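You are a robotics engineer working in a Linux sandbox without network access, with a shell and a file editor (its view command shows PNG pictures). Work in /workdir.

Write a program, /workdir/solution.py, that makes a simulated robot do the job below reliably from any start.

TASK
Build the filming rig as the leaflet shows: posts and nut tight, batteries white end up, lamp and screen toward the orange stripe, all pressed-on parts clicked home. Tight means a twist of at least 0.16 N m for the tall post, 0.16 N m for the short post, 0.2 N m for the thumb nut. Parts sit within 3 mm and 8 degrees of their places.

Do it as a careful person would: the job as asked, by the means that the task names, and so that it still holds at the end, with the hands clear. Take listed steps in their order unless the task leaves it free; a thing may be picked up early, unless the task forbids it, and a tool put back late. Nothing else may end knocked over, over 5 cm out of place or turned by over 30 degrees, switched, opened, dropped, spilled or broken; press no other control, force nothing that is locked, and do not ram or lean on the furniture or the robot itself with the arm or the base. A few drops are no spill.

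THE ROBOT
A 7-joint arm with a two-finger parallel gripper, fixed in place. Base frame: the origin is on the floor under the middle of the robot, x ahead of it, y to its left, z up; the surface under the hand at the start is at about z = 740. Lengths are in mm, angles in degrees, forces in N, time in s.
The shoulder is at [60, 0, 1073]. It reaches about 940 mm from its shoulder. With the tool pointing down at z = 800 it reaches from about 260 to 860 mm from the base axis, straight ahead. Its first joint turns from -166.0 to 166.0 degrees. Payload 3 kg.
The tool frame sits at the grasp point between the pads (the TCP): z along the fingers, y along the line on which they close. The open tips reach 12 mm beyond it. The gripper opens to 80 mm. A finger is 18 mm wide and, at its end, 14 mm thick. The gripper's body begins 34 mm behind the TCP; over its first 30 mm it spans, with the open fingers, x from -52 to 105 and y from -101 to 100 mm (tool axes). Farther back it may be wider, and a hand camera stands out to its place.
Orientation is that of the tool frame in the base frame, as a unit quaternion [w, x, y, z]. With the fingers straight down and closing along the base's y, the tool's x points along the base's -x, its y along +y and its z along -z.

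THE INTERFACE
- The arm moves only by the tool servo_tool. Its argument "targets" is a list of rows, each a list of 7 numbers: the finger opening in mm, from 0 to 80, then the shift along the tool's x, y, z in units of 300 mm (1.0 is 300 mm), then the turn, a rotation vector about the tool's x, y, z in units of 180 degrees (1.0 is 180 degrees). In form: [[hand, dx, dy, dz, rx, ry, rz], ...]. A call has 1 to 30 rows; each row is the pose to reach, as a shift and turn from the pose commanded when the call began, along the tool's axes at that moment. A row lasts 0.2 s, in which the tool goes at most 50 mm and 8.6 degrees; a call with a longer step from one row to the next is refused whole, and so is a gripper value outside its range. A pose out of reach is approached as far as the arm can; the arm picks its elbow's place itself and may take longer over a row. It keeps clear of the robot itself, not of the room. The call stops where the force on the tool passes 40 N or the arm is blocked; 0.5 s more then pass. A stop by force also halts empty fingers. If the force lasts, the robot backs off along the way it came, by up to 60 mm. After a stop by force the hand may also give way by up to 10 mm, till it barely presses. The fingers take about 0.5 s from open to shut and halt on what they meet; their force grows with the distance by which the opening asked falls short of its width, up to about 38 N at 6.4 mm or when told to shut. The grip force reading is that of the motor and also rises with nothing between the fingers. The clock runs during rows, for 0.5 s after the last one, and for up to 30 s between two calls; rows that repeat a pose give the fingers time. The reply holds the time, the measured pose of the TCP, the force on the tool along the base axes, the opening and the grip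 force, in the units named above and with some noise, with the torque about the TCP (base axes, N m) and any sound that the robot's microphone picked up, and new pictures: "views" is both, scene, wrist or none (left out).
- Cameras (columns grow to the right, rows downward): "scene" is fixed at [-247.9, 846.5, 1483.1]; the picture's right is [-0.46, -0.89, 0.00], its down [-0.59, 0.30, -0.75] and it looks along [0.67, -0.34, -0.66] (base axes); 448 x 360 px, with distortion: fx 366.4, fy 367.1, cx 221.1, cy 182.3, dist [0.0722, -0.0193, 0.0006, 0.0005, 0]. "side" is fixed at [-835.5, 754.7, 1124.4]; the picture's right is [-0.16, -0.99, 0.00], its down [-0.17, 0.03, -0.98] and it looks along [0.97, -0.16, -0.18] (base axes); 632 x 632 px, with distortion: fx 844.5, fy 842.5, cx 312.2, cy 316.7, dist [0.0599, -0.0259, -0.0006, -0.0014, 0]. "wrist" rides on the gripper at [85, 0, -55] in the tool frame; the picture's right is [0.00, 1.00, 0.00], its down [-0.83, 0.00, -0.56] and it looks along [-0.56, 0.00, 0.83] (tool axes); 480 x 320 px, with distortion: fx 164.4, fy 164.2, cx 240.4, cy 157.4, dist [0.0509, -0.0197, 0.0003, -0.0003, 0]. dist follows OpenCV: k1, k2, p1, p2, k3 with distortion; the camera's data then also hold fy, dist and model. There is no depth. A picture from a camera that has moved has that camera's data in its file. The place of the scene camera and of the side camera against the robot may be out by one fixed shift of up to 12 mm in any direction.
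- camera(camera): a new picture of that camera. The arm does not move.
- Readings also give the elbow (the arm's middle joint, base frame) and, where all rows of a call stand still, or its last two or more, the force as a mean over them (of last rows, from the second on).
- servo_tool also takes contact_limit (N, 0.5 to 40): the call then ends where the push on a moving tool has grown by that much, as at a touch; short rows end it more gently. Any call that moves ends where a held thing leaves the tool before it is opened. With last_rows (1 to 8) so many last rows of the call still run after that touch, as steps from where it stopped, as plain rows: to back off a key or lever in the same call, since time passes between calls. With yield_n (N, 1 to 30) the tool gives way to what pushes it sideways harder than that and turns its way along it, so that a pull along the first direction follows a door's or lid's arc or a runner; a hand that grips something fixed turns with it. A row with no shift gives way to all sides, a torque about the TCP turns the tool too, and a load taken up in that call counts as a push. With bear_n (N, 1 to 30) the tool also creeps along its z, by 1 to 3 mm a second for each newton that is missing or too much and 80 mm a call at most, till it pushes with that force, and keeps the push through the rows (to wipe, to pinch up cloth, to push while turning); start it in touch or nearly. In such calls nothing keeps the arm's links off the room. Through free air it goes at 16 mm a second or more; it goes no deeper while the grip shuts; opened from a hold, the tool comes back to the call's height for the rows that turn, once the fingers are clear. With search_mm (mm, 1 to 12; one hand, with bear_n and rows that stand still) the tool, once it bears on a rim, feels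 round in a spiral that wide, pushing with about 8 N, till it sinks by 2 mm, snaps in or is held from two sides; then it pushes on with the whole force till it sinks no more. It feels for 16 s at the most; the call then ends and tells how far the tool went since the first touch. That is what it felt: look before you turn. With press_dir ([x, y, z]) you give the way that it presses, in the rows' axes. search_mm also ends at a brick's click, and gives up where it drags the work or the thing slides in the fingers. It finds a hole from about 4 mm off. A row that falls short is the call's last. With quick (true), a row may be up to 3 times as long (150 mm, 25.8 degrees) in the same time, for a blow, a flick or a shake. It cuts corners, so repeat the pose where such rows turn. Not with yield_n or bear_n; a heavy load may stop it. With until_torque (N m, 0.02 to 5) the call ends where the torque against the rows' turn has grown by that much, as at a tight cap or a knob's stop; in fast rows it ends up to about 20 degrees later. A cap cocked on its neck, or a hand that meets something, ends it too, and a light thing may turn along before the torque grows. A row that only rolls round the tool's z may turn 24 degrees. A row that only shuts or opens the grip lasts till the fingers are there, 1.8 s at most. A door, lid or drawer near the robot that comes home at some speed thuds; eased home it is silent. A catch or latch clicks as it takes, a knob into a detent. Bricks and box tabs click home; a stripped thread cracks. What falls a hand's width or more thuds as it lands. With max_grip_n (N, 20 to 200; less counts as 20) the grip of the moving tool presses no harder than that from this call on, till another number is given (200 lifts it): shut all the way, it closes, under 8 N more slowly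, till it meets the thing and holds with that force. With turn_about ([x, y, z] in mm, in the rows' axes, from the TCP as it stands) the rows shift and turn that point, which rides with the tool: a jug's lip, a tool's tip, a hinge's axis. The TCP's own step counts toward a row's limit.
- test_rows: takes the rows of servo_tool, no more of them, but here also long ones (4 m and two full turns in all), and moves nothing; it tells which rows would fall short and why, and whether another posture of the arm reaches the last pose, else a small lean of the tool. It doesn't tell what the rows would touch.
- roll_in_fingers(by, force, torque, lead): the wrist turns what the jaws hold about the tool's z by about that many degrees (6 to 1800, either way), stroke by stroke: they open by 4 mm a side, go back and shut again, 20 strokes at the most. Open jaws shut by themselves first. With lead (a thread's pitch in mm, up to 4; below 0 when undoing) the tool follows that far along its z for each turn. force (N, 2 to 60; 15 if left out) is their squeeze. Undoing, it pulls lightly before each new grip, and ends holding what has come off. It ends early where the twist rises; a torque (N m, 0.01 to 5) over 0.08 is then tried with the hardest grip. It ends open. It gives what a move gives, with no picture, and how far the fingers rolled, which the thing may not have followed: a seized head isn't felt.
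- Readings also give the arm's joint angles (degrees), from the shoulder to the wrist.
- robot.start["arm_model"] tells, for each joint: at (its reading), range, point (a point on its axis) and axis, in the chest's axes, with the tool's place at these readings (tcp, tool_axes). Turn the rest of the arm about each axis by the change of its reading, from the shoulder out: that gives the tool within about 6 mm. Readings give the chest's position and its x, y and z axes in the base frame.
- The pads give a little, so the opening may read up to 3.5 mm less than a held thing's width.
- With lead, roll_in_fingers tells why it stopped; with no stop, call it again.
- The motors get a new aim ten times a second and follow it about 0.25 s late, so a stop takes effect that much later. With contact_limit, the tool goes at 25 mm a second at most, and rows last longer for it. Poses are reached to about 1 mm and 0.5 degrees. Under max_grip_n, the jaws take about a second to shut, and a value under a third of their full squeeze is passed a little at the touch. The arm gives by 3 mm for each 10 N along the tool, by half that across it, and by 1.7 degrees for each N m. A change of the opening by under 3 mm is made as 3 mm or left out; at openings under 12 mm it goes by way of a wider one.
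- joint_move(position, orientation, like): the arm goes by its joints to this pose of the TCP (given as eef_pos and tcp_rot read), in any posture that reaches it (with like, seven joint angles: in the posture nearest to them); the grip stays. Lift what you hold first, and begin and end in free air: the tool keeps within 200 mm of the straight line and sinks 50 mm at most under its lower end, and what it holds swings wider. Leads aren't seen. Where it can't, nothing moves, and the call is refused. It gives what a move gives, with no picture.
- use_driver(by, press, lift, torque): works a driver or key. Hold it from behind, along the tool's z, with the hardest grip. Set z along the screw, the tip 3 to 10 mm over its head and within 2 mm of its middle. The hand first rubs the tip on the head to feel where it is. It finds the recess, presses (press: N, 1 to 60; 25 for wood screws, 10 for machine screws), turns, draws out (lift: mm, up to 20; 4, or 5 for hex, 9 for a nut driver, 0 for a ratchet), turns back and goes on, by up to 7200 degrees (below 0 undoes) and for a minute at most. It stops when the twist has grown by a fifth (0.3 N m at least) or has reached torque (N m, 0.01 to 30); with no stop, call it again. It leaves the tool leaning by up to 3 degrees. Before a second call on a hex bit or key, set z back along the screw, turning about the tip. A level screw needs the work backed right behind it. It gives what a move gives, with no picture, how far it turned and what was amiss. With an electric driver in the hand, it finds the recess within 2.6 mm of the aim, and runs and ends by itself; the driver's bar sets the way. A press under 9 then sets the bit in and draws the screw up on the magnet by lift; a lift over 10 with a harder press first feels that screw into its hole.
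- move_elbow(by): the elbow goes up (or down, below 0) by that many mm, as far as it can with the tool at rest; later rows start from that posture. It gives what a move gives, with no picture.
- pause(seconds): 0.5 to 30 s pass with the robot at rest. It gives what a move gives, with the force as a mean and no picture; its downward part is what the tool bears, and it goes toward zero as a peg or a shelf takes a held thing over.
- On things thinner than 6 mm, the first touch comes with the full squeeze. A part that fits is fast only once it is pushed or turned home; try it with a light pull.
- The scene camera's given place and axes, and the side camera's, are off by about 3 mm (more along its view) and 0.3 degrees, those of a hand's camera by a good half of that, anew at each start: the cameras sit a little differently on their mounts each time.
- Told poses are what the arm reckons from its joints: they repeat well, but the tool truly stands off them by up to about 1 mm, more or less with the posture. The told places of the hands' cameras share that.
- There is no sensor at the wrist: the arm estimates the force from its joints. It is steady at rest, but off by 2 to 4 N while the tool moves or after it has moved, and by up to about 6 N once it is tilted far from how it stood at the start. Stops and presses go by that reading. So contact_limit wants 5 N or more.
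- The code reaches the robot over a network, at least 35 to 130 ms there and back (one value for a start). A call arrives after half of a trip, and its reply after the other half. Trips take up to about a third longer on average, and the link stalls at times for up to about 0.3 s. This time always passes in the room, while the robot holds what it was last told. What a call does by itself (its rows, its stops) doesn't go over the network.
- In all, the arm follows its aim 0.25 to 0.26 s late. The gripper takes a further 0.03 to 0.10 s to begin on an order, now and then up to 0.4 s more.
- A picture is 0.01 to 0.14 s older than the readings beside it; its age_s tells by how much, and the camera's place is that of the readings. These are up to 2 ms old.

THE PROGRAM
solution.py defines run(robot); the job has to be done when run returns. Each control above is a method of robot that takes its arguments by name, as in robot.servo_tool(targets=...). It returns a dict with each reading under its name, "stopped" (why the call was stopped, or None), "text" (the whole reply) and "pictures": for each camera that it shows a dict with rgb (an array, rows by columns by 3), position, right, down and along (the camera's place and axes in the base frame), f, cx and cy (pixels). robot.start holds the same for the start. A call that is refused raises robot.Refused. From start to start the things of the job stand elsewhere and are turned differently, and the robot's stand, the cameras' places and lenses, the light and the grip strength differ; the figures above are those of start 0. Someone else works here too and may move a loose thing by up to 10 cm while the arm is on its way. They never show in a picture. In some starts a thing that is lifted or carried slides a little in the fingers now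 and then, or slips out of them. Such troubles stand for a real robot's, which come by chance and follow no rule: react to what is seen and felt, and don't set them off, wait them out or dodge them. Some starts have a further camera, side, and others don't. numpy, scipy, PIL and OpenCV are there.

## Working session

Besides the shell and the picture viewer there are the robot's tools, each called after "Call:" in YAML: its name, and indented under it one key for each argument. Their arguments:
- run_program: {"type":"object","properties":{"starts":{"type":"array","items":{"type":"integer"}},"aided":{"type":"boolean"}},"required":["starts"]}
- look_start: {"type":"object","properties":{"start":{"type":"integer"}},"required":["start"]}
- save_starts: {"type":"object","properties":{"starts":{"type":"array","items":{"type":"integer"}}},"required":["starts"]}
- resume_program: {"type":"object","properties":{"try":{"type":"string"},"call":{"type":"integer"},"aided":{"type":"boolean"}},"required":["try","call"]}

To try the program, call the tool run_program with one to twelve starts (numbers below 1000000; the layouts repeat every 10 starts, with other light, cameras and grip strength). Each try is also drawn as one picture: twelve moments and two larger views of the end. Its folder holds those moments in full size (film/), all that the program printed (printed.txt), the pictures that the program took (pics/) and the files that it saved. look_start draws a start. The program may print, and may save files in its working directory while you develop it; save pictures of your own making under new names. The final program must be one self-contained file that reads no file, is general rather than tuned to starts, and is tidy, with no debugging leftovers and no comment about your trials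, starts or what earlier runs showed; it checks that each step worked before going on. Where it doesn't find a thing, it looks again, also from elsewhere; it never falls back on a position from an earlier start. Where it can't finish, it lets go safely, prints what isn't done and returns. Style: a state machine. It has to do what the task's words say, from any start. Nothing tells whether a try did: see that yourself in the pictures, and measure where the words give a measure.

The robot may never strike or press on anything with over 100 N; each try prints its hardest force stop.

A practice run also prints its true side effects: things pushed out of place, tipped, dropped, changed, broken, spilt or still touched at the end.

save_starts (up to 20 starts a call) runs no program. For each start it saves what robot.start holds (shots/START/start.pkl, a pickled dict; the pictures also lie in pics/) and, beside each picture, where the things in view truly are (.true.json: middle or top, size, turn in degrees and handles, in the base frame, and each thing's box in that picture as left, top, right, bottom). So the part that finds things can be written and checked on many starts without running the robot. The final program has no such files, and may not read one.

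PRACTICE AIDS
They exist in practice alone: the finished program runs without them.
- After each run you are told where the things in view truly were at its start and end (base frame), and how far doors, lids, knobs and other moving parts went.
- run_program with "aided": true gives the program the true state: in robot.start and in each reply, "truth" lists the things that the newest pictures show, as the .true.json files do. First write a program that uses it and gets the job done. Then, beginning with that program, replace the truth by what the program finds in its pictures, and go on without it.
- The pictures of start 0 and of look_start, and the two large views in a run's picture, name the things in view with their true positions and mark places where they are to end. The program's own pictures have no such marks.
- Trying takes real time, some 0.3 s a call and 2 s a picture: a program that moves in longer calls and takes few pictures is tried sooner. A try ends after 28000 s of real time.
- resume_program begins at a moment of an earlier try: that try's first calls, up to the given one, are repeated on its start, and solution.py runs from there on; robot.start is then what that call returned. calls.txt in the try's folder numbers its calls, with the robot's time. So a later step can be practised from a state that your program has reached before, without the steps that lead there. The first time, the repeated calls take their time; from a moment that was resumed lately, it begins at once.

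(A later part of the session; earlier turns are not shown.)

```bash
cd /workdir; cat src/g_finder.py src/e_arm.py
```

```text
# ---------------------------------------------------------------- finding things

CONVINCING, FAINT = 0.23, 0.13  # the evidence needed for a thing at a new place, and at its known place
YAW_STEPS = {"plate": 4, "leaflet": 6, "block": 10, "lamp": 10, "cradle": 10}


class Finder:
    """Keeps the bench's places true with the cameras."""

    def __init__(self, arm, bench, pilot):
        self.arm, self.bench, self.pilot = arm, bench, pilot
        self.mount = np.eye(4)
        scene = View(arm.reading, self.mount, camera="scene")
        self.tint = scene.tint
        bench.note(scene)
        self.bearing = self._bearing_of_job(scene)

    def _bearing_of_job(self, scene):
        """The way from the shoulder to the orange and wooden things that the fixed camera sees."""
        cells = self.bench.cells + Z * (self.bench.table + 10)
        pixels, visible = scene.project(cells)
        visible &= (depth_in(self.bench.rim, cells) > 0) & (np.linalg.norm(cells - self.arm.shoulder, axis=1) < 1050)
        weights = scene.at(scene.colours["orange"], pixels[visible]) + 1e-4
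        return self.arm.bearing(np.average(cells[visible], axis=0, weights=weights))

    def look(self):
        reading = {**self.arm.reading, **self.arm.robot.camera(camera="wrist")}
        view = View(reading, self.mount, self.tint)
        saw(reading, view)  #dev
        if not self.pilot.load:
            self.bench.note(view)
        return view

    def look_from(self, tools):
        views = []
        for tool in tools:
            if self.pilot.route(tool, 80):
                self.pilot.travel(tool, 80)
                views.append(self.look())
        return views

    def stations(self, radius, height, sides, roll=0):
        """Poses on an arc round the shoulder, as far as they are free."""
        tools = [tool_at((*(self.arm.shoulder + direction(self.bearing + side) * radius)[:2], self.bench.table + height),
                         self.bearing + side + roll) for side in sides]
        return [tool for tool in tools if self.pilot.clearance([tool], 80) > 20]

    def overview(self, turned=0):
        return (self.look_from(self.stations(400, 340, (turned - 20, turned, turned + 20)))
                + self.look_from(self.stations(520, 340, (turned - 12, turned + 12)))
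                + self.look_from(self.stations(560, 250, np.arange(30, -31, -15) + turned)))

    def far_views(self, turned=0):
        return (self.look_from(self.stations(750, 250, np.array((-30, -15, 0, 15)) + turned, 80))
                + self.look_from(self.stations(750, 250, np.array((15, 30)) + turned, -80)))

    def survey(self):
        """Finds all things, and the camera's true mount from how the pictures agree on them."""
        self.arm.fly(self.arm.sweep(self.arm.aim, self.stations(520, 340, (0, -10, 10, -20, 20))[0]))
        views = []
        for turned in (0, 40, -40):
            views = views[-10:] + self.overview(turned)
            self.search(("plate", "leaflet"), views)
            if "plate" in self.bench.places and "leaflet" in self.bench.places:
                break
        else:
            raise Trouble("the plate and the leaflet were not found")
        plate = self.bench.places["plate"]
        self.bearing = self.arm.bearing(plate[:3, 3])
        views += self.far_views()
        round_plate = [tool_at(apply(plate, spot), self.bearing + roll, lean) for spot, roll, lean in (
            ((70, -40, 190), -70, 10), ((60, -60, 165), 0, 15), ((-60, -70, 165), -20, 25), ((-80, -40, 190), 40, 0),
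            ((0, -50, 180), 95, 10), ((0, -20, 210), 165, 0))]
        close = self.look_from([self.arm.within_reach(tool) for tool in round_plate if self.pilot.clearance([tool], 80) > 20])
        self.calibrate(["plate"], close, views)
        self.search(LOOSE, views + close)
        self.calibrate([name for name in LOOSE if name in self.bench.places and name != "leaflet"], views + close)

    def calibrate(self, names, views, others=()):
        before = self.bench.places[names[0]][2, 3]
        self.mount, places = calibrate(views, self.bench.things(names), self.bench.others(names))
        rise = places[0][2, 3] - before
        self.bench.table += rise
        for name in [name for name in self.bench.places if name not in self.bench.bases]:
            motion = places[names.index(name)] @ inverse(self.bench.places[name]) if name in names else pose(Z * rise)
            self.bench.move(name, motion)
        for view in others:
            view.mount = self.mount
        log("mount", self.mount[:3, 3].round(2), "table %.2f" % self.bench.table)  #dev

    def search(self, names, views, middle=None, radius=620):
        """Searches the pictures for those of the things that are missing, within radius of middle."""
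        bench = self.bench
        if middle is None:
            middle = self.arm.shoulder + direction(self.bearing) * 680
        views = [view.knowing(bench.others([])) for view in views]
        volume = Volume(views, bench.others(["leaflet"]), middle - radius, middle + radius, bench.table,
                        lambda cells: bench.is_open(cells) & (np.hypot(*(cells - middle)[:, :2].T) < radius))
        for name in [name for name in names if name in bench.missing]:
            yaws = [0] if name in ROUND else range(0, 360, YAW_STEPS.get(name, 15))
            places = volume.likely_places(SHAPES[name], LEANING if name == "leaflet" else np.eye(4), yaws)
            places = (place for place in itertools.islice(places, 100) if self.has_room(name, place, 12))
            judged = [self.judge(name, place, views) for place in itertools.islice(places, 12)]
            evidence, place = max(judged, key=lambda pair: pair[0], default=(0, np.eye(4)))
            if 0 < evidence < 2 * CONVINCING:
                nudged = [self.judge(name, shifted(place, 5 * direction(side)), views) for side in range(0, 360, 90)]
                evidence, place = max([(evidence, place), *nudged], key=lambda pair: pair[0])
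            log("search", name, "%.2f:" % evidence + " ".join("%.2f" % e for e, _ in judged), off(name, place))  #dev
            if evidence > CONVINCING:
                bench.regain(name, place)

    def judge(self, name, place, views, tipping=0):
        """Fits a missing thing near place; gives the evidence for it and the fitted place."""
        things = [(SHAPES[member], place @ inside) for member, inside in self.bench.missing[name].items()]
        views = sorted(views, key=lambda view: distance(view.camera, place))[:6]
        freedom = (15, 15, tipping / 2, tipping, tipping, 0 if name in ROUND and abs(place[2, 2]) > 0.9 else 15)
        pivot = pose(apply(place, SHAPES[name].middle))
        fit = fit_things(things, views, pivot, freedom, self.bench.others([]), (7, 5, 3, 2, 1.5))
        return fit.evidence * self.has_room(name, fit.motion @ place, 4), fit.motion @ place

    def best_lie(self, name, views, middle, radius):
        """The evidence, place and base of the pose near middle that best explains the pictures of a fallen part."""
        bench, shape = self.bench, SHAPES[name]
        if len(views) < 2:
            return 0, np.eye(4), None
        views = [view.knowing(bench.others([])) for view in views]
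        offsets = np.array(list(itertools.product(np.arange(-radius, radius + 1, 4.5), repeat=2)))
        spots = bench.surface(middle + np.c_[offsets, np.zeros(len(offsets))][np.hypot(*offsets.T) <= radius])
        spots = spots[bench.is_open(spots)]
        found = [(0, np.eye(4), None)]
        for rest in rests(name):
            top = apply(rest, shape.middles[0])[2] + np.abs(rest[2, :3]) @ shape.halves[0]
            taken = sum(view.table_share(spots + top * Z) > 0.7 for view in views) < len(views) - 1
            yaws = [0] if name in ROUND and abs(rest[2, 2]) > 0.9 else range(0, 360, 12)
            places = likely_lies(shape, [upright(yaw=yaw) @ rest for yaw in yaws], spots[taken], views) if taken.any() else ()
            places = (place for place in itertools.islice(places, 40) if self.has_room(name, place, 8))
            for place in itertools.islice(places, 4):
                level, leaning = self.judge(name, place, views), self.judge(name, place, views, 12)
                found.append((*(leaning if leaning[0] > 1.15 * level[0] + 0.03 else level), None))
        for base, home in bench.holders(name):
            if np.hypot(*(home[:3, 3] - middle)[:2]) < radius + 30:
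                fit = self.fit_in_holder(name, home, base, views, bench.others([]), 30)
                found.append((1.1 * fit.evidence, fit.motion @ home, base))
        found = [(evidence * np.mean([view.isolation(shape, place) for view in views]), place, base)
                 for evidence, place, base in found]
        log("lie", name, len(spots), "(%d %d r%d)" % (*middle[:2], radius), " ".join("%.2f" % e for e, _, _ in found[1:]), lie_off(name, *max(found, key=lambda option: option[0])))  #dev
        return max(found, key=lambda option: option[0])

    def examine(self, name, place):
        """Finds from near by just how a part lies that is about at place; tells whether it is there."""
        bench, shape = self.bench, SHAPES[name]
        for _ in range(3):
            middle = apply(place, shape.middle)
            bench.put(name, place)
            views = self.look_from(self.pilot.viewpoints(middle, shape.radius + 70, 4, [name]))
            bench.mislay(name, middle)
            evidence, place, base = self.best_lie(name, views, middle, 25 + shape.radius / 2)
            if evidence < FAINT or np.linalg.norm(apply(place, shape.middle) - middle) < 20:
                break
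        if evidence > CONVINCING:
            bench.regain(name, place)
            bench.put(name, place, base)
        return evidence > CONVINCING

    def seek(self, name, start):
        """Goes over the table, outward from start, until it finds a part that may lie in any way."""
        bench = self.bench
        tiles = start + np.array([(x + y % 2 / 2, y * 0.87, 0) for x in range(-6, 7) for y in range(-6, 7)]) * 210
        tiles = [tile for tile in tiles if bench.is_open(tile + 50 * np.array([X, -X, Y, -Y])).any()]
        for tile in sorted(tiles, key=lambda tile: np.linalg.norm(tile - start))[:14]:
            views = self.look_from(self.pilot.viewpoints(bench.surface(tile[None])[0] + 20 * Z, 190, 4))
            evidence, place, _ = self.best_lie(name, views, tile, 135)
            if evidence > FAINT and self.examine(name, place):
                return
        bench.mislay(name, start + np.r_[np.random.default_rng().uniform(-60, 60, 2), 0])

    def has_room(self, name, place, overlap):
        """Whether the thing could stand there, given how far it may seem to overlap with others."""
        points = apply(place, SHAPES[name].cloud[::3])
        return points[:, 2].min() > self.bench.table - overlap and all(
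            shape.gap(apply(inverse(other), points)).min() > -min(overlap, 0.7 * shape.halves.min(1).max())
            for shape, other in self.bench.others(["leaflet"]) if shape.radius > 0.55 * SHAPES[name].radius)

    @staticmethod
    def fit_in_holder(name, place, base, views, blockers, play=0):
        """Fits a part that may stick above its seat, or lean and slide by play in its slot in the block."""
        starts, freedom = [(0, 0, z, 0, 0, 0) for z in (0, 6, 12)], (1.5, 1.5, 4, 2, 2, 0 if name in ROUND else 3)
        if name in IN_SLOTS and base == "block":
            starts = [(x, 0, 0, tilt, 0, 0) for x in range(-play, play + 1, 6) for tilt in (0, -2, 2, -4, 4, -6, 6)]
            freedom = (3, 0.5, 0, 1, 0, 0.5)
        return best_fit([(SHAPES[name], place)], views, place, freedom, blockers, starts)

    def refit(self, name, views, slack=5.0):
        """Corrects the place of a thing and of all that it carries; tells whether the pictures show it there."""
        bench, group, place = self.bench, self.bench.group(name), self.bench.places[name]
        blockers = bench.others(group)
        if self.pilot.load:
            blockers.append((SHAPES[self.pilot.load[0]], views[-1].tool @ self.pilot.load[1]))
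        if name in IN_SLOTS and name in bench.bases:
            fit = self.fit_in_holder(name, place, bench.bases[name], views, blockers)
        else:
            freedom = (slack, slack, 0, 0, 0, 0 if name in ROUND and abs(place[2, 2]) > 0.9 else slack)
            starts = [UNMOVED, (0, 0, 0, 0, 0, 180)] if name == "clamp" and bench.stands(name) else [UNMOVED]
            fit = max((best_fit(bench.things(group), views, upright(*place[:3, 3]), freedom, blockers, starts, reaches)
                       for reaches in ((2, 2, 1.5), (4, 3, 2, 1.5), (8, 5, 3, 2, 1.5))[:3 if slack > 4 else 2]),
                      key=lambda fit: fit.evidence)
        log("refit", name, told(fit, bench.places[name]), off(name, fit.motion @ bench.places[name]))  #dev
        if fit.evidence > FAINT:
            bench.move(name, fit.motion)
        return fit.evidence > FAINT

    def views_of(self, name, count=2):
        shape, place = SHAPES[name], self.bench.places[name]
        target = apply(place, (*shape.middle[:2], 0.8 * shape.high[2]))
        return self.look_from(self.pilot.viewpoints(target, shape.radius, count, self.bench.group(name)))

    def locate(self, name):
        """Looks at a thing on the table from two sides, and farther round if it is not where it was."""
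        views, last = self.views_of(name), self.bench.places[name][:3, 3]
        if not self.refit(name, views):
            self.bench.lose(name)
            views += self.look_from(self.pilot.viewpoints(last + 30 * Z, 200, 3))
            self.search([name], views, last, 170 + SHAPES[name].radius)
        if name in self.bench.missing and name in STEPS:
            self.bench.mislay(name, last)

    def hunt(self):
        """Looks over the whole table for what is missing."""
        bench, turned = self.bench, np.random.default_rng().uniform(-8, 8)
        if set(bench.missing) - set(bench.last_seen):
            self.search(LOOSE, self.overview(turned) + self.far_views(turned))
        for name in [name for name in bench.missing if name in STEPS]:
            self.seek(name, bench.last_seen.get(name, self.arm.shoulder + direction(self.bearing) * 680))

    def vanished(self, view):
        """The things on the table at whose places the picture shows bare table."""
        bench, gone = self.bench, []
        for name in [name for name in bench.places if name not in bench.bases and name != "leaflet"]:
            group = bench.group(name)
            if distance(bench.places[name], view.camera) < 400:
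                bare = colour_match(bench.things(group), [view], bench.others(group), "table")
                bare > 0.3 and log("bare", name, "%.2f" % bare, off(name, bench.places[name]))  #dev
                gone += [name] if bare > 0.6 else []
        return gone

    def follow_slide(self, view):
        """Corrects the held part's pose if the picture shows that it has slid in the fingers."""
        name, held = self.pilot.load
        shape, place, down = SHAPES[name], view.tool @ held, -view.tool[2, :3] * (1, 0, 1)
        fit = best_fit([(shape, place)], [view], view.tool, (1, 0.7, 2, 0.3, 0.5, 0.3), (),
                       [(*down * drop, 0, 0, 0) for drop in range(0, 25, 2)])
        unmoved = best_fit([(shape, place)], [view], view.tool, (1, 0.7, 0.5, 0.3, 0.5, 0.3), (), [UNMOVED])
        log("held", name, told(fit, place, view.tool), "s0 %.2f c0 %.2f" % (unmoved.support, unmoved.colour), "w%.1f" % self.arm.width, off(name, place), off(name, fit.motion @ place))  #dev
        if fit.seen > 35 and fit.support > max(0.33, unmoved.support + 0.17) and distance(fit.motion @ place, place) > 1.5:
            log("SLID", name, off(name, fit.motion @ place))  #dev
            self.pilot.load = name, inverse(view.tool) @ fit.motion @ place


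# ---------------------------------------------------------------- the arm

UPPER_ARM, FOREARM, WRIST_OFFSET, WRIST_TO_TCP = 326.6, 392.8, 88.0, 207.0
LEAD = 1.15  # how far the threads advance in a turn
ROLL_RANGE = (-106, 196)  # the heading, counted from the way out from the shoulder, that the last joint allows


class Trouble(Exception):
    """A step did not work."""


def attitude(tool):
    """Splits the tool's orientation into a heading and a swing (a level rotation vector) away from straight down."""
    axis = np.cross(-Z, tool[:3, 2])
    swing = unit(axis) * np.degrees(np.arctan2(np.linalg.norm(axis), -tool[2, 2]))
    return yaw_of(turn(swing, -1) @ tool[:3, :3] @ DOWN), swing


def line(start, goal, step=40.0, turn_step=8.0, count=None):
    """Poses on the straight way from start to goal."""
    spin = Rotation.from_matrix(goal[:3, :3] @ start[:3, :3].T).as_rotvec(degrees=True)
    count = count or max(1, int(np.ceil(max(distance(start, goal) / step, np.linalg.norm(spin) / turn_step))))
    return [pose(start[:3, 3] + (goal[:3, 3] - start[:3, 3]) * k / count, turn(spin, k / count) @ start[:3, :3])
            for k in range(1, count + 1)]


def backed(tool, length):
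    """The pose drawn back along the fingers."""
    return tool @ pose((0, 0, -length))


def raised(matrix, height):
    return shifted(matrix, Z * height)


class Arm:
    """Moves the robot by poses in the base frame and keeps its newest reading."""

    def __init__(self, robot):
        self.robot = robot
        self.reading = robot.start
        self.aim = self.tool
        self.opening = min(80.0, robot.start["width"])
        self.shoulder = np.array(robot.start["chest position"]) + np.array(robot.start["chest axes"])[0] * 60
        self.snaps = 0

    @property
    def tool(self):
        return tool_pose(self.reading)

    @property
    def width(self):
        return self.reading["width"]

    @property
    def force(self):
        return np.array(self.reading.get("mean force", self.reading["contact_force"]), float)

    def bearing(self, point):
        return angle_of(np.asarray(point)[:2] - self.shoulder[:2])

    def radius(self, point):
        return float(np.hypot(*(np.asarray(point)[:2] - self.shoulder[:2])))

    def roll(self, tool):
        return wrap(attitude(tool)[0] - self.bearing(tool[:3, 3]) - 45) + 45

    def wrist(self, tool):
        flange = tool[:3, 3] - WRIST_TO_TCP * tool[:3, 2]
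        home = self.shoulder - flange
        return flange + WRIST_OFFSET * unit(home - (home @ tool[:3, 2]) * tool[:3, 2])

    def spare_reach(self, tool):
        """How much farther the arm could stretch at this pose; below zero if it cannot take it."""
        stretch = np.linalg.norm(self.wrist(tool) - self.shoulder)
        roll, sideways = self.roll(tool), abs(attitude(tool)[1] @ direction(self.bearing(tool[:3, 3])))
        spare_roll = min(roll - ROLL_RANGE[0], ROLL_RANGE[1] - roll) - max(sideways - 15, 0)
        return min(UPPER_ARM + FOREARM - stretch, stretch - 270, 3 * spare_roll)

    def spare_upright(self, point):
        """How much farther the arm could stretch with the hand pointing down at this point."""
        rise = point[2] + WRIST_TO_TCP - self.shoulder[2]
        return UPPER_ARM + FOREARM - np.hypot(self.radius(point) - WRIST_OFFSET, rise)

    def sweep(self, start, goal):
        """Poses from start to goal, round the shoulder, that roll the way the last joint allows."""
        first, last = (np.r_[self.radius(t[:3, 3]), self.bearing(t[:3, 3]), t[2, 3], self.roll(t),
                             turn(Z, -self.bearing(t[:3, 3])) @ attitude(t)[1]] for t in (start, goal))
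        change = last - first
        turning = abs(change[1] + change[3]) + np.linalg.norm(change[4:]) + abs(change[1]) * np.linalg.norm(last[4:]) / 57
        count = max(1, int(np.ceil(max(distance(start, goal) / 35, turning / 7.5))))
        poses = []
        for k in range(1, count + 1):
            radius, bearing, height, roll, *swing = first + change * k / count
            position = np.r_[(self.shoulder + direction(bearing) * radius)[:2], height]
            poses.append(pose(position, turn(Z, bearing) @ turn(swing, 1) @ turn(Z, roll) @ DOWN))
        return poses

    def within_reach(self, tool):
        """The pose, drawn in toward the shoulder if the arm is too short for it."""
        excess = np.linalg.norm(self.wrist(tool) - self.shoulder) - (UPPER_ARM + FOREARM - 3)
        return shifted(tool, -direction(self.bearing(tool[:3, 3])) * max(1.1 * excess, 0))

    def call(self, name, **arguments):
        self.reading = getattr(self.robot, name)(**arguments)
        self.reading.get("heard") and log("HEARD", self.reading["heard"])  #dev
        self.snaps += any(sound in str(self.reading.get("heard")) for sound in ("snap", "click"))
        return self.reading["stopped"]

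    def follow(self, poses, opening=None, **options):
        """Goes through the poses; gives the reason if it was stopped."""
        if opening is not None:
            self.opening = float(np.clip(opening, 0, 80))
        steps = [step for start, goal in zip([self.aim, *poses], poses) for step in line(start, goal, 45, 8.3)]
        while steps:
            relative = [inverse(self.aim) @ step for step in steps[:30]]
            spins = Rotation.from_matrix([r[:3, :3] for r in relative]).as_rotvec() / np.pi
            count = next((k for k, spin in enumerate(spins) if np.linalg.norm(spin) > 0.9), len(spins))
            rows = [[self.opening, *(r[:3, 3] / 300).tolist(), *s.tolist()] for r, s in zip(relative[:count], spins)]
            stopped = self.call("servo_tool", targets=rows, **options)
            if not stopped and "out of reach" in self.reading["text"]:
                stopped = "out of reach"
            if stopped or "bear_n" in options:
                self.aim = self.tool
                return stopped
            self.aim, steps = steps[count - 1], steps[count:]
        return None

    def fly(self, poses, opening=None):
        """Goes through free air, where the measured pose also corrects the reckoned aim."""
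        stopped = self.follow([*poses, poses[-1]], opening)
        if stopped:
            raise Trouble("the arm was stopped on its way: " + stopped)
        self.aim = line(self.aim, self.tool, count=2)[0]

    def settle(self, goal):
        """Comes to a pose in free air as closely as the readings tell."""
        for _ in range(4):
            self.fly(line(self.aim, goal, 8))
            if distance(self.tool, goal) < 0.3:
                break

    def creep(self, goal, step=3.0):
        """Goes slowly to goal or until it meets something; gives the distance that is left."""
        for _ in range(4):
            before = self.tool
            stopped = self.follow(line(self.aim, goal, step), contact_limit=7)
            if not stopped or distance(before, self.tool) < 2:
                break
        return distance(self.tool, goal)

    def hold(self, rows=1, opening=None, **options):
        return self.follow([self.aim] * rows, opening, **options)

    def shut(self, force):
        self.hold(1, 0, max_grip_n=force)

    def search(self, width):
        """Bears down lightly and feels round for the way in."""
        self.hold(5, bear_n=8, search_mm=width, press_dir=(self.aim[:3, :3].T @ -Z).tolist())

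    def wind(self, degrees, force, torque):
        """One stroke of screwing down, which leaves the fingers open; tells whether the twist rose to torque."""
        stopped = self.call("roll_in_fingers", by=float(degrees), force=force, torque=torque, lead=LEAD)
        self.aim, self.opening = self.tool, min(self.width, 80)
        if "hold nothing" in str(stopped):
            raise Trouble("there was nothing to screw down")
        return "twist" in str(stopped)
```

```bash
cd /workdir; cat src/b_parts.py src/a_geometry.py
```

```text
# ---------------------------------------------------------------- the parts
# A part's frame lies at the middle of its foot; its front (stripe, screen, lip) faces -y.

UP, UNDER, FRONT = (0, 0, 1), (0, 0, -1), (0, -1, 0)
PLATE_TOP = 11.2
BOSS, LAMP_STUD, MIC_STUD = (0, -21.5), (-135, 10.5), (135, 10.5)

BATTERY = Shape(rod(14, (0, 36), "green"), rod(14, (36, 49), "white"), spacing=2)
SHAPES = {
    "plate": Shape(box(329.2, (-52.6, 59.8), (3, PLATE_TOP)), box(329, (-59.8, -52.6), (3, PLATE_TOP), "orange"),
                   rod(6.3, (PLATE_TOP, 23.4), "steel", LAMP_STUD), rod(6.3, (PLATE_TOP, 23.4), "steel", MIC_STUD),
                   box(12, (-27.5, -15.5), (PLATE_TOP, 21.7), "steel"), rod(6.3, (21.7, 33), "steel", BOSS)),
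    "leaflet": Shape(box(423, (0, 3), (0, 305), "paper"), spacing=8),
    "block": Shape(box(170, 130, (0, 23.8), "wood"), box(168, 4, (23.8, 23.8), "any", UP),
                   box(168, (43.3, 52.7), (23.8, 23.8), "any", UP), rod(15.2, (23.8, 23.8), "any", (-60, -45), UP),
                   rod(15.2, (23.8, 23.8), "any", (-10, -45), UP)),
    "lamp": Shape(box(83.7, (-15.9, 24), (0, 75.2)), box(69.6, (-23.6, -15.9), (0, 8.5)),
                  box((34.8, 41.85), (-23.6, -15.9), (0, 75)), box((-41.85, -34.8), (-23.6, -15.9), (0, 75)),
                  box(69.4, (-15.9, -15.9), (8.8, 71), "white", FRONT),
                  rod(15.2, (75.2, 75.2), at=(16, 8), facing=UP), rod(15.2, (75.2, 75.2), at=(-16, 8), facing=UP)),
    "cradle": Shape(box(44, (-35.4, 36), (0, 12.2)), box(44, (28.7, 36), (12.2, 83.8)),
                    box(43.6, (15, 19), (12.2, 23.2), "orange"), rod(5.8, (83.8, 95.3), "steel", (0, 32.3)),
                    box(13.4, (-25.7, -12.3), (12.2, 12.2), facing=UP)),
    "nut": Shape(rod(24.7, (0, 18.2), "gold"), spacing=2),
    "short post": Shape(rod(26.2, (0, 31.5), "red"), rod(24.4, (31.5, 34.8), "red"), rod(11.8, (34.8, 47.8), "any"),
                        spacing=2),
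    "holder": Shape(rod(31.8, (0, 45.1), "white"), rod(23.3, (45.1, 45.1), "any", facing=UP), spacing=2),
    "cover": Shape(box(59.5, 23.4, (0, 14.6), "any"), box(59.5, 23.4, (14.6, 17.8), "grey"), spacing=2),
    "windscreen": Shape(rod(38, (0, 38.5)), rod(27, (38.5, 43.5)), spacing=2),
    "clamp": Shape(box(35.7, 27.8, (8.3, 22.2)), box(35.6, (-13.8, -9.3), (0, 8.3), "orange"),
                   box(35.7, (9.8, 13.9), (0, 8.3)), rod(7.4, (22.2, 22.2), at=(0, 5.1), facing=UP), spacing=2),
    "tall post": Shape(rod(26.2, (0, 56.5), "any"), rod(24.4, (56.5, 59.8), "steel"), rod(11.8, (59.8, 72.8), "steel"),
                       spacing=2),
    "left battery": BATTERY,
    "right battery": BATTERY,
    "filter": Shape(box(76, 3.2, (0, 68), "amber"), box(25.5, 3.2, (68, 73.4), "amber"),
                    box(25.5, 12, (73.4, 88), "amber")),
    "phone": Shape(box(146, 8.2, (0, 70.5), "teal"), box(140, (-4.1, -4.1), (3, 67.5), "any", FRONT)),
    "microphone": Shape(rod(19.8, (0, 72), "any"), rod(16, (72, 94)), rod(10, (94, 98.2)), spacing=2),
}
ROUND = {name for name, shape in SHAPES.items() if shape.round.all()}
LEANING = pose((0, 0, 4), turn(X, -30))  # how the leaflet stands
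IN_BLOCK = {"left battery": upright(-60, -45, 6), "right battery": upright(-10, -45, 6),
            "microphone": upright(50, -45, 6), "filter": upright(0, 0, 6), "phone": upright(0, 48, 6)}
IN_SLOTS = ("filter", "phone")  # these can slide along their slots in the block
LOOSE = [name for name in SHAPES if name not in IN_BLOCK]  # what stands on the table at first


def rests(name):
    """The poses in which a part can lie on a table at height 0, upright first."""
    tumbles = {"cradle": (128.5, 270), "filter": (86.5, 273.5), "phone": (90, 270)}.get(name, (90, 180, 270))
    rotations = [turn(X, angle) for angle in (0, *tumbles)] + [turn(Y, 90), turn(Y, 270)]
    return [SHAPES[name].laid(rotation) for rotation in rotations[:3 if name in (*ROUND, *IN_SLOTS) else None]]


@dataclass(frozen=True)
class Grip:
    """Where the pads go, the width between them, and the axis along which they close (None: any level one)."""
    point: tuple
    width: float
    across: str = None
    force: float = 200
    squash: float = 3.5

    @property
    def opening(self):
        return min(self.width + 13, 80)

    def fits(self, width):
        return self.width - self.squash < width < self.width + 2.5

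    def grasps(self, leans):
        """Poses of the tool in the part's frame."""
        headings = {None: range(0, 360, 15), "x": (90, 270), "y": (0, 180), "z": (0, 180)}[self.across]
        frame = pose(self.point, turn(X, 90 * (self.across == "z")))
        return [frame @ tool_at((0, 0, 0), heading, lean) for heading in headings for lean in leans]


def grips_at(width, across=None, x=(0,), y=(0,), z=(0,), **softness):
    return [Grip(point, width, across, **softness) for point in itertools.product(x, y, z)]


@dataclass(frozen=True)
class Step:
    """How a part joins its base. Heights count from its seat: it meets the base at entry and sinks freely to rest."""
    base: str
    seat: tuple
    joint: str
    entry: float
    rest: float
    grips: tuple
    shy: float = 0  # keeps the part this far in front of its base on the way down to the entry
    pecks: tuple = ()  # where to try a part that would jam if it were rubbed round to find its way in


BATTERY_GRIPS = (Grip((0, 0, 49), 14),)
STEPS = {  # in the leaflet's order
    "tall post": Step("plate", (*LAMP_STUD, PLATE_TOP), "screw", 12.2, 4, (Grip((0, 0, 47), 25.6),)),
    "short post": Step("plate", (*MIC_STUD, PLATE_TOP), "screw", 12.2, 4, (Grip((0, 0, 23), 25.6),)),
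    "cradle": Step("plate", (0, -2.5, PLATE_TOP), "slot", 22, 0,
                   (Grip((0, 32.3, 72), 44, "x"), Grip((0, 32.3, 73), 7.3, "y"))),
    "nut": Step("plate", (*BOSS, 23.3), "screw", 9.8, 6, (Grip((0, 0, 15.5), 24.7), Grip((0, 0, 17.5), 24.7))),
    "lamp": Step("tall post", (0, -4.3, 59.5), "snap", 13.5, 3, (Grip((0, 4.3, 56), 39.9, "y"),)),
    "holder": Step("short post", (0, 0, 34.5), "snap", 13, 6, (Grip((0, 0, 32), 31.8),)),
    "left battery": Step("lamp", (-16, 8, 37), "slot", 38, 3.5, BATTERY_GRIPS),
    "right battery": Step("lamp", (16, 8, 37), "slot", 38, 3.5, BATTERY_GRIPS),
    "filter": Step("lamp", (0, -17.6, 6), "slot", 63, 0, (Grip((0, 0, 84), 25.5, "x"), Grip((0, 0, 84), 12, "y")),
                   shy=2.5, pecks=((0, 1), (1, 0.6), (-1, 0.6), (2, 0.6), (-2, 0.6), (0, 2))),
    "cover": Step("lamp", (0, 8, 75.3), "snap", 11, 2, (Grip((0, 0, 15), 59.5, "x"), Grip((0, 0, 17.5), 59.5, "x"),
                                                        Grip((0, 0, 17.5), 23.4, "y"))),
    "phone": Step("cradle", (0, 24, 12), "slot", 11.5, 0, (Grip((-37, 0, 59), 8.2, "y"), Grip((37, 0, 59), 8.2, "y")),
                  shy=4, pecks=((0, 1), (0, 2), (0, -1))),
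    "microphone": Step("holder", (0, 0, 19), "slot", 26, 0, (Grip((0, 0, 86), 16),)),
    "windscreen": Step("microphone", (0, 0, 72), "snap", 26, 2, (Grip((0, 0, 29), 38, force=20, squash=18),)),
    "clamp": Step("cradle", (0, 27.1, 76.3), "snap", 11, 3, (Grip((0, 0, 17), 27.8, "y"), Grip((0, 3.5, 21), 35.7, "x"))),
}
STUD_GRIPS = {"tall post": Grip((*LAMP_STUD, 28), 6.3), "short post": Grip((*MIC_STUD, 28), 6.3)}
NEAR_GRIPS = {"lamp": [Grip((x, -32.5, z), 7, "x") for x in (-38.3, 38.3) for z in (40, 55)],
              "cradle": [Grip((0, y, 18), 44, "x") for y in (0, -22)]}  # to draw a part by that is too far to lift
PUSH_GRIPS = [Grip((x, -82, 19), width, "x") for x, width in ((0, 67), (20, 50), (-20, 50))]
TURNING_GRIPS = {  # to take a fallen part by, from any side
    "tall post": grips_at(25.6, z=(15, 30, 45)),
    "short post": grips_at(25.6, z=(8, 16, 24)),
    "cradle": (grips_at(44, "x", y=(32.3,), z=(10, 45, 72)) + grips_at(44, "x", y=(-25, 0), z=(6,))
               + grips_at(7.3, "y", x=(-12, 12), y=(32.3,), z=(55, 72))),
    "nut": grips_at(24.7, z=(5, 9, 13)),
    "lamp": (grips_at(47.6, "y", x=(-38, 38), y=(0.2,), z=(14, 38, 61))
             + grips_at(75.2, "z", x=(-30, 0, 30), y=(-6, 4, 14), z=(37.6,))),
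    "holder": grips_at(31.8, z=(10, 22, 35)),
    "left battery": grips_at(14, z=(10, 25, 38)),
    "right battery": grips_at(14, z=(10, 25, 38)),
    "filter": grips_at(25.5, "x", z=(81,)),
    "cover": grips_at(59.5, "x", y=(-6, 0, 6), z=(5, 13)) + grips_at(23.4, "y", x=(-20, 0, 20), z=(5, 13)),
    "phone": grips_at(70.5, "z", x=(-55, -35, 35, 55), z=(35.2,)) + grips_at(8.2, "y", x=(-55, -37, 37, 55), z=(45, 60)),
    "microphone": grips_at(19.8, z=(45, 62)),
    "windscreen": grips_at(38, z=(10, 20, 30), force=20, squash=18),
    "clamp": grips_at(35.7, "x", y=(-8, 0, 8), z=(12, 18)) + grips_at(27.8, "y", x=(-11, 0, 11), z=(6, 16)),
}
"""Builds the filming rig with a 7-joint arm and its hand camera.

Lengths are in mm, angles in degrees. A pose is a 4 x 4 matrix in the robot's base frame.
"""
import copy
import itertools
from collections import Counter
from dataclasses import dataclass, replace
from enum import Enum, auto
from functools import cached_property, lru_cache

import cv2
import numpy as np
from scipy.spatial import ConvexHull
from scipy.spatial.transform import Rotation

# ---------------------------------------------------------------- geometry

X, Y, Z = np.eye(3)
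DOWN = np.diag([-1.0, 1.0, -1.0])


def pose(position=(0, 0, 0), rotation=None):
    matrix = np.eye(4)
    matrix[:3, 3] = position
    if rotation is not None:
        matrix[:3, :3] = rotation
    return matrix


def turn(axis, degrees):
    return cv2.Rodrigues(np.radians(np.asarray(axis, float) * degrees))[0]


def upright(x=0, y=0, z=0, yaw=0):
    return pose((x, y, z), turn(Z, yaw))


def tool_at(position, heading, lean=0.0):
    """The hand points down with its camera behind it, seen along heading, and leans its fingers ahead."""
    return pose(position, turn(Z, heading) @ turn(Y, -lean) @ DOWN)


def twist(vector):
    """The pose of a small shift and turn, given as six numbers."""
    return pose(vector[:3], turn(vector[3:], 1))


def inverse(matrix):
    return cv2.invert(matrix)[1]


def apply(matrix, points):
    return np.asarray(points, float) @ matrix[:3, :3].T + matrix[:3, 3]


def shifted(matrix, shift):
    return pose(shift) @ matrix


def unit(vectors):
    return vectors / np.maximum(np.linalg.norm(vectors, axis=-1, keepdims=True), 1e-9)


def wrap(angle, period=360):
    return (angle + period / 2) % period - period / 2


def direction(degrees):
    return np.array([np.cos(np.radians(degrees)), np.sin(np.radians(degrees)), 0.0])


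def angle_of(vector):
    return float(np.degrees(np.arctan2(vector[1], vector[0])))


def yaw_of(matrix):
    return angle_of((matrix[0, 0] + matrix[1, 1], matrix[1, 0] - matrix[0, 1]))


def tilt_of(matrix):
    return float(np.degrees(np.arccos(np.clip(matrix[2, 2], -1, 1))))


def distance(a, b):
    return float(np.linalg.norm(a[:3, 3] - b[:3, 3]))


@dataclass(frozen=True)
class Solid:
    """A box, or a cylinder along z, with its colour. A flat one is a mark on a face."""
    low: tuple
    high: tuple
    round: bool = False
    colour: str = "dark"
    facing: tuple = None


def box(x, y, z, colour="dark", facing=None):
    """x, y and z are ranges; a single number is a width about zero."""
    spans = [(-s / 2, s / 2) if np.isscalar(s) else s for s in (x, y, z)]
    return Solid(*zip(*spans), False, colour, facing)


def rod(diameter, z, colour="dark", at=(0, 0), facing=None):
    r = diameter / 2
    return Solid((at[0] - r, at[1] - r, z[0]), (at[0] + r, at[1] + r, z[1]), True, colour, facing)


class Shape:
    """A rigid thing made of solids, with sample points along its edges and on its faces."""

    def __init__(self, *solids, spacing=2.5):
        self.solids = solids
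        self.spacing = spacing
        bodies = [s for s in solids if s.facing is None]
        low, high = np.array([s.low for s in bodies], float), np.array([s.high for s in bodies], float)
        self.middles, self.halves = (low + high) / 2, (high - low) / 2
        self.round = np.array([s.round for s in bodies])
        self.low, self.high = low.min(0), high.max(0)
        self.middle = (self.low + self.high) / 2
        self.radius = np.linalg.norm(self.high - self.low) / 2

    @cached_property
    def edges(self):
        """Rows of point, tangent and the normals of the two faces that meet there; and each row's colour."""
        return self._by_colour(self._edges_of)

    @cached_property
    def faces(self):
        """Points on the faces, and their colours."""
        return self._by_colour(self._faces_of)

    @cached_property
    def cloud(self):
        return np.concatenate([self.edges[0][::2, 0], self.faces[0]])

    @cached_property
    def corners(self):
        return np.concatenate([self.middles + self.halves * signs for signs in itertools.product((1, -1), repeat=3)])

    @cached_property
    def tips(self):
        """The corners of the boxes, and points on the rims of the cylinders."""
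        scale = np.where(self.round[:, None], (0.707, 0.707, 1), 1)
        return np.concatenate([self.middles + self.halves * scale * signs for signs in itertools.product((1, -1), repeat=3)])

    def laid(self, rotation):
        """The pose, with this rotation, in which the shape's lowest point is at height 0."""
        return pose(-Z * (self.edges[0][:, 0] @ rotation[2]).min(), rotation)

    def gap(self, points):
        """The signed distance of each point from the shape."""
        offsets = np.asarray(points, float).T[:, None] - self.middles.T[..., None]
        x, y, z = np.abs(offsets) - self.halves.T[..., None]
        x[self.round], y[self.round] = np.hypot(*offsets[:2, self.round]) - self.halves[self.round, :1], -1e3
        outside = np.sqrt(np.maximum(x, 0) ** 2 + np.maximum(y, 0) ** 2 + np.maximum(z, 0) ** 2)
        return (outside + np.minimum(np.maximum(np.maximum(x, y), z), 0)).min(0)

    def hits(self, origin, rays, shrink=0.0):
        """For each ray and solid, the multiple of the ray at which it enters; inf if it misses."""
        start, halves = origin - self.middles, self.halves - shrink
        rays = np.where(np.abs(rays) < 1e-9, 1e-9, rays)[:, None]
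        first, second = (-halves - start) / rays, (halves - start) / rays
        enter, leave = np.minimum(first, second).max(2), np.maximum(first, second).min(2)
        if self.round.any():
            a = (rays[..., :2] ** 2).sum(2)
            b = (rays[..., :2] * start[:, :2]).sum(2)
            square = b * b - a * ((start[:, :2] ** 2).sum(1) - halves[:, 0] ** 2)
            root = np.sqrt(np.maximum(square, 0))
            enter = np.where(self.round, np.maximum(enter, (-b - root) / a), enter)
            leave = np.where(self.round, np.minimum(leave, (-b + root) / a), leave)
        return np.where((enter < leave) & (enter > 0), enter, np.inf)

    def hides(self, origin, points, shrink=0.25):
        return self.hits(origin, points - origin, shrink).min(1) < 1

    def _fractions(self, length):
        count = int(np.clip(length / self.spacing + 0.37, 1, 40))
        return (np.arange(count) + 0.5) / count

    def _by_colour(self, sample):
        samples = [sample(solid) for solid in self.solids]
        return np.concatenate(samples), np.repeat([s.colour for s in self.solids], [len(s) for s in samples])

    def _edges_of(self, solid):
        middle, half = np.add(solid.low, solid.high) / 2, np.subtract(solid.high, solid.low) / 2
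        found = []
        if solid.round:
            for share in self._fractions(2.5 * np.pi * half[0]):
                out = direction(360 * share)
                found += [(middle + out * half[0] + Z * half[2] * side, np.cross(Z, out), out, Z * side)
                          for side in ((1, -1) if solid.facing is None else (1,))]
        else:
            for along, (a, b) in zip(range(3), ((1, 2), (2, 0), (0, 1))):
                sides = [(1,) if half[k] == 0 else (1, -1) for k in (a, b)]
                for sa, sb in itertools.product(*sides) if half[along] else ():
                    axis, na, nb = np.eye(3)[along], np.eye(3)[a] * sa, np.eye(3)[b] * sb
                    found += [(middle + (na + nb + axis * (2 * share - 1)) * half, axis, na, nb)
                              for share in self._fractions(2 * half[along])]
        found = np.array(found)
        if solid.facing is not None:
            found[:, 2] = found[:, 3] = solid.facing
        elif not any(s.colour != solid.colour for s in self.solids if s.facing is None and self._touch(s, solid)):
            point, _, na, nb = found.transpose(1, 0, 2)
            covered = [self.gap(point + 0.3 * (na * i + nb * j)) < 0 for i, j in ((1, -1), (-1, 1), (1, 1))]
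            found = found[np.sum(covered, axis=0) % 2 == 0]
        return found

    def _faces_of(self, solid):
        middle, half = np.add(solid.low, solid.high) / 2, np.subtract(solid.high, solid.low) / 2
        areas = 4 * np.roll(half, 1) * np.roll(half, 2)
        random = np.random.default_rng(0)
        count = int(4 * np.sqrt(areas.sum()))
        spots = random.uniform(-0.8, 0.8, (count, 3))
        sides = random.choice(3, count, p=areas / areas.sum())
        spots[np.arange(count), sides] = random.choice((-1, 1), count)
        if solid.round:
            spots[:, :2] = unit(spots[:, :2]) * np.abs(spots[:, :2]).max(1, keepdims=True)
        points = middle + spots * half
        for other in self.solids:
            if other is not solid and solid.facing is None:
                points = points[Shape(Solid(other.low, other.high, other.round)).gap(points) > 0.1]
        return points

    @staticmethod
    def _touch(a, b):
        return np.all(np.minimum(a.high, b.high) >= np.maximum(a.low, b.low))

    def outline(self, eye):
        """Points and tangents of the edges that can be seen from eye."""
        point, tangent, na, nb = self.edges[0].transpose(1, 0, 2)
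        sight = unit(eye - point)
        faces = np.maximum((na * sight).sum(1), (nb * sight).sum(1)) > 0.03
        points, tangents = [point[faces]], [tangent[faces]]
        for middle, half in zip(self.middles[self.round], self.halves[self.round]):
            toward = eye[:2] - middle[:2]
            if np.hypot(*toward) > half[0] * 1.05:
                spread = np.degrees(np.arccos(half[0] / np.hypot(*toward)))
                heights = np.outer(2 * self._fractions(2 * half[2]) - 1, Z * half[2])
                for side in (spread, -spread):
                    points.append(middle + direction(angle_of(toward) + side) * half[0] + heights)
                    tangents.append(np.tile(Z, (len(heights), 1)))
        points, tangents = np.concatenate(points), np.concatenate(tangents)
        return points, tangents, ~self.hides(eye, points)
```

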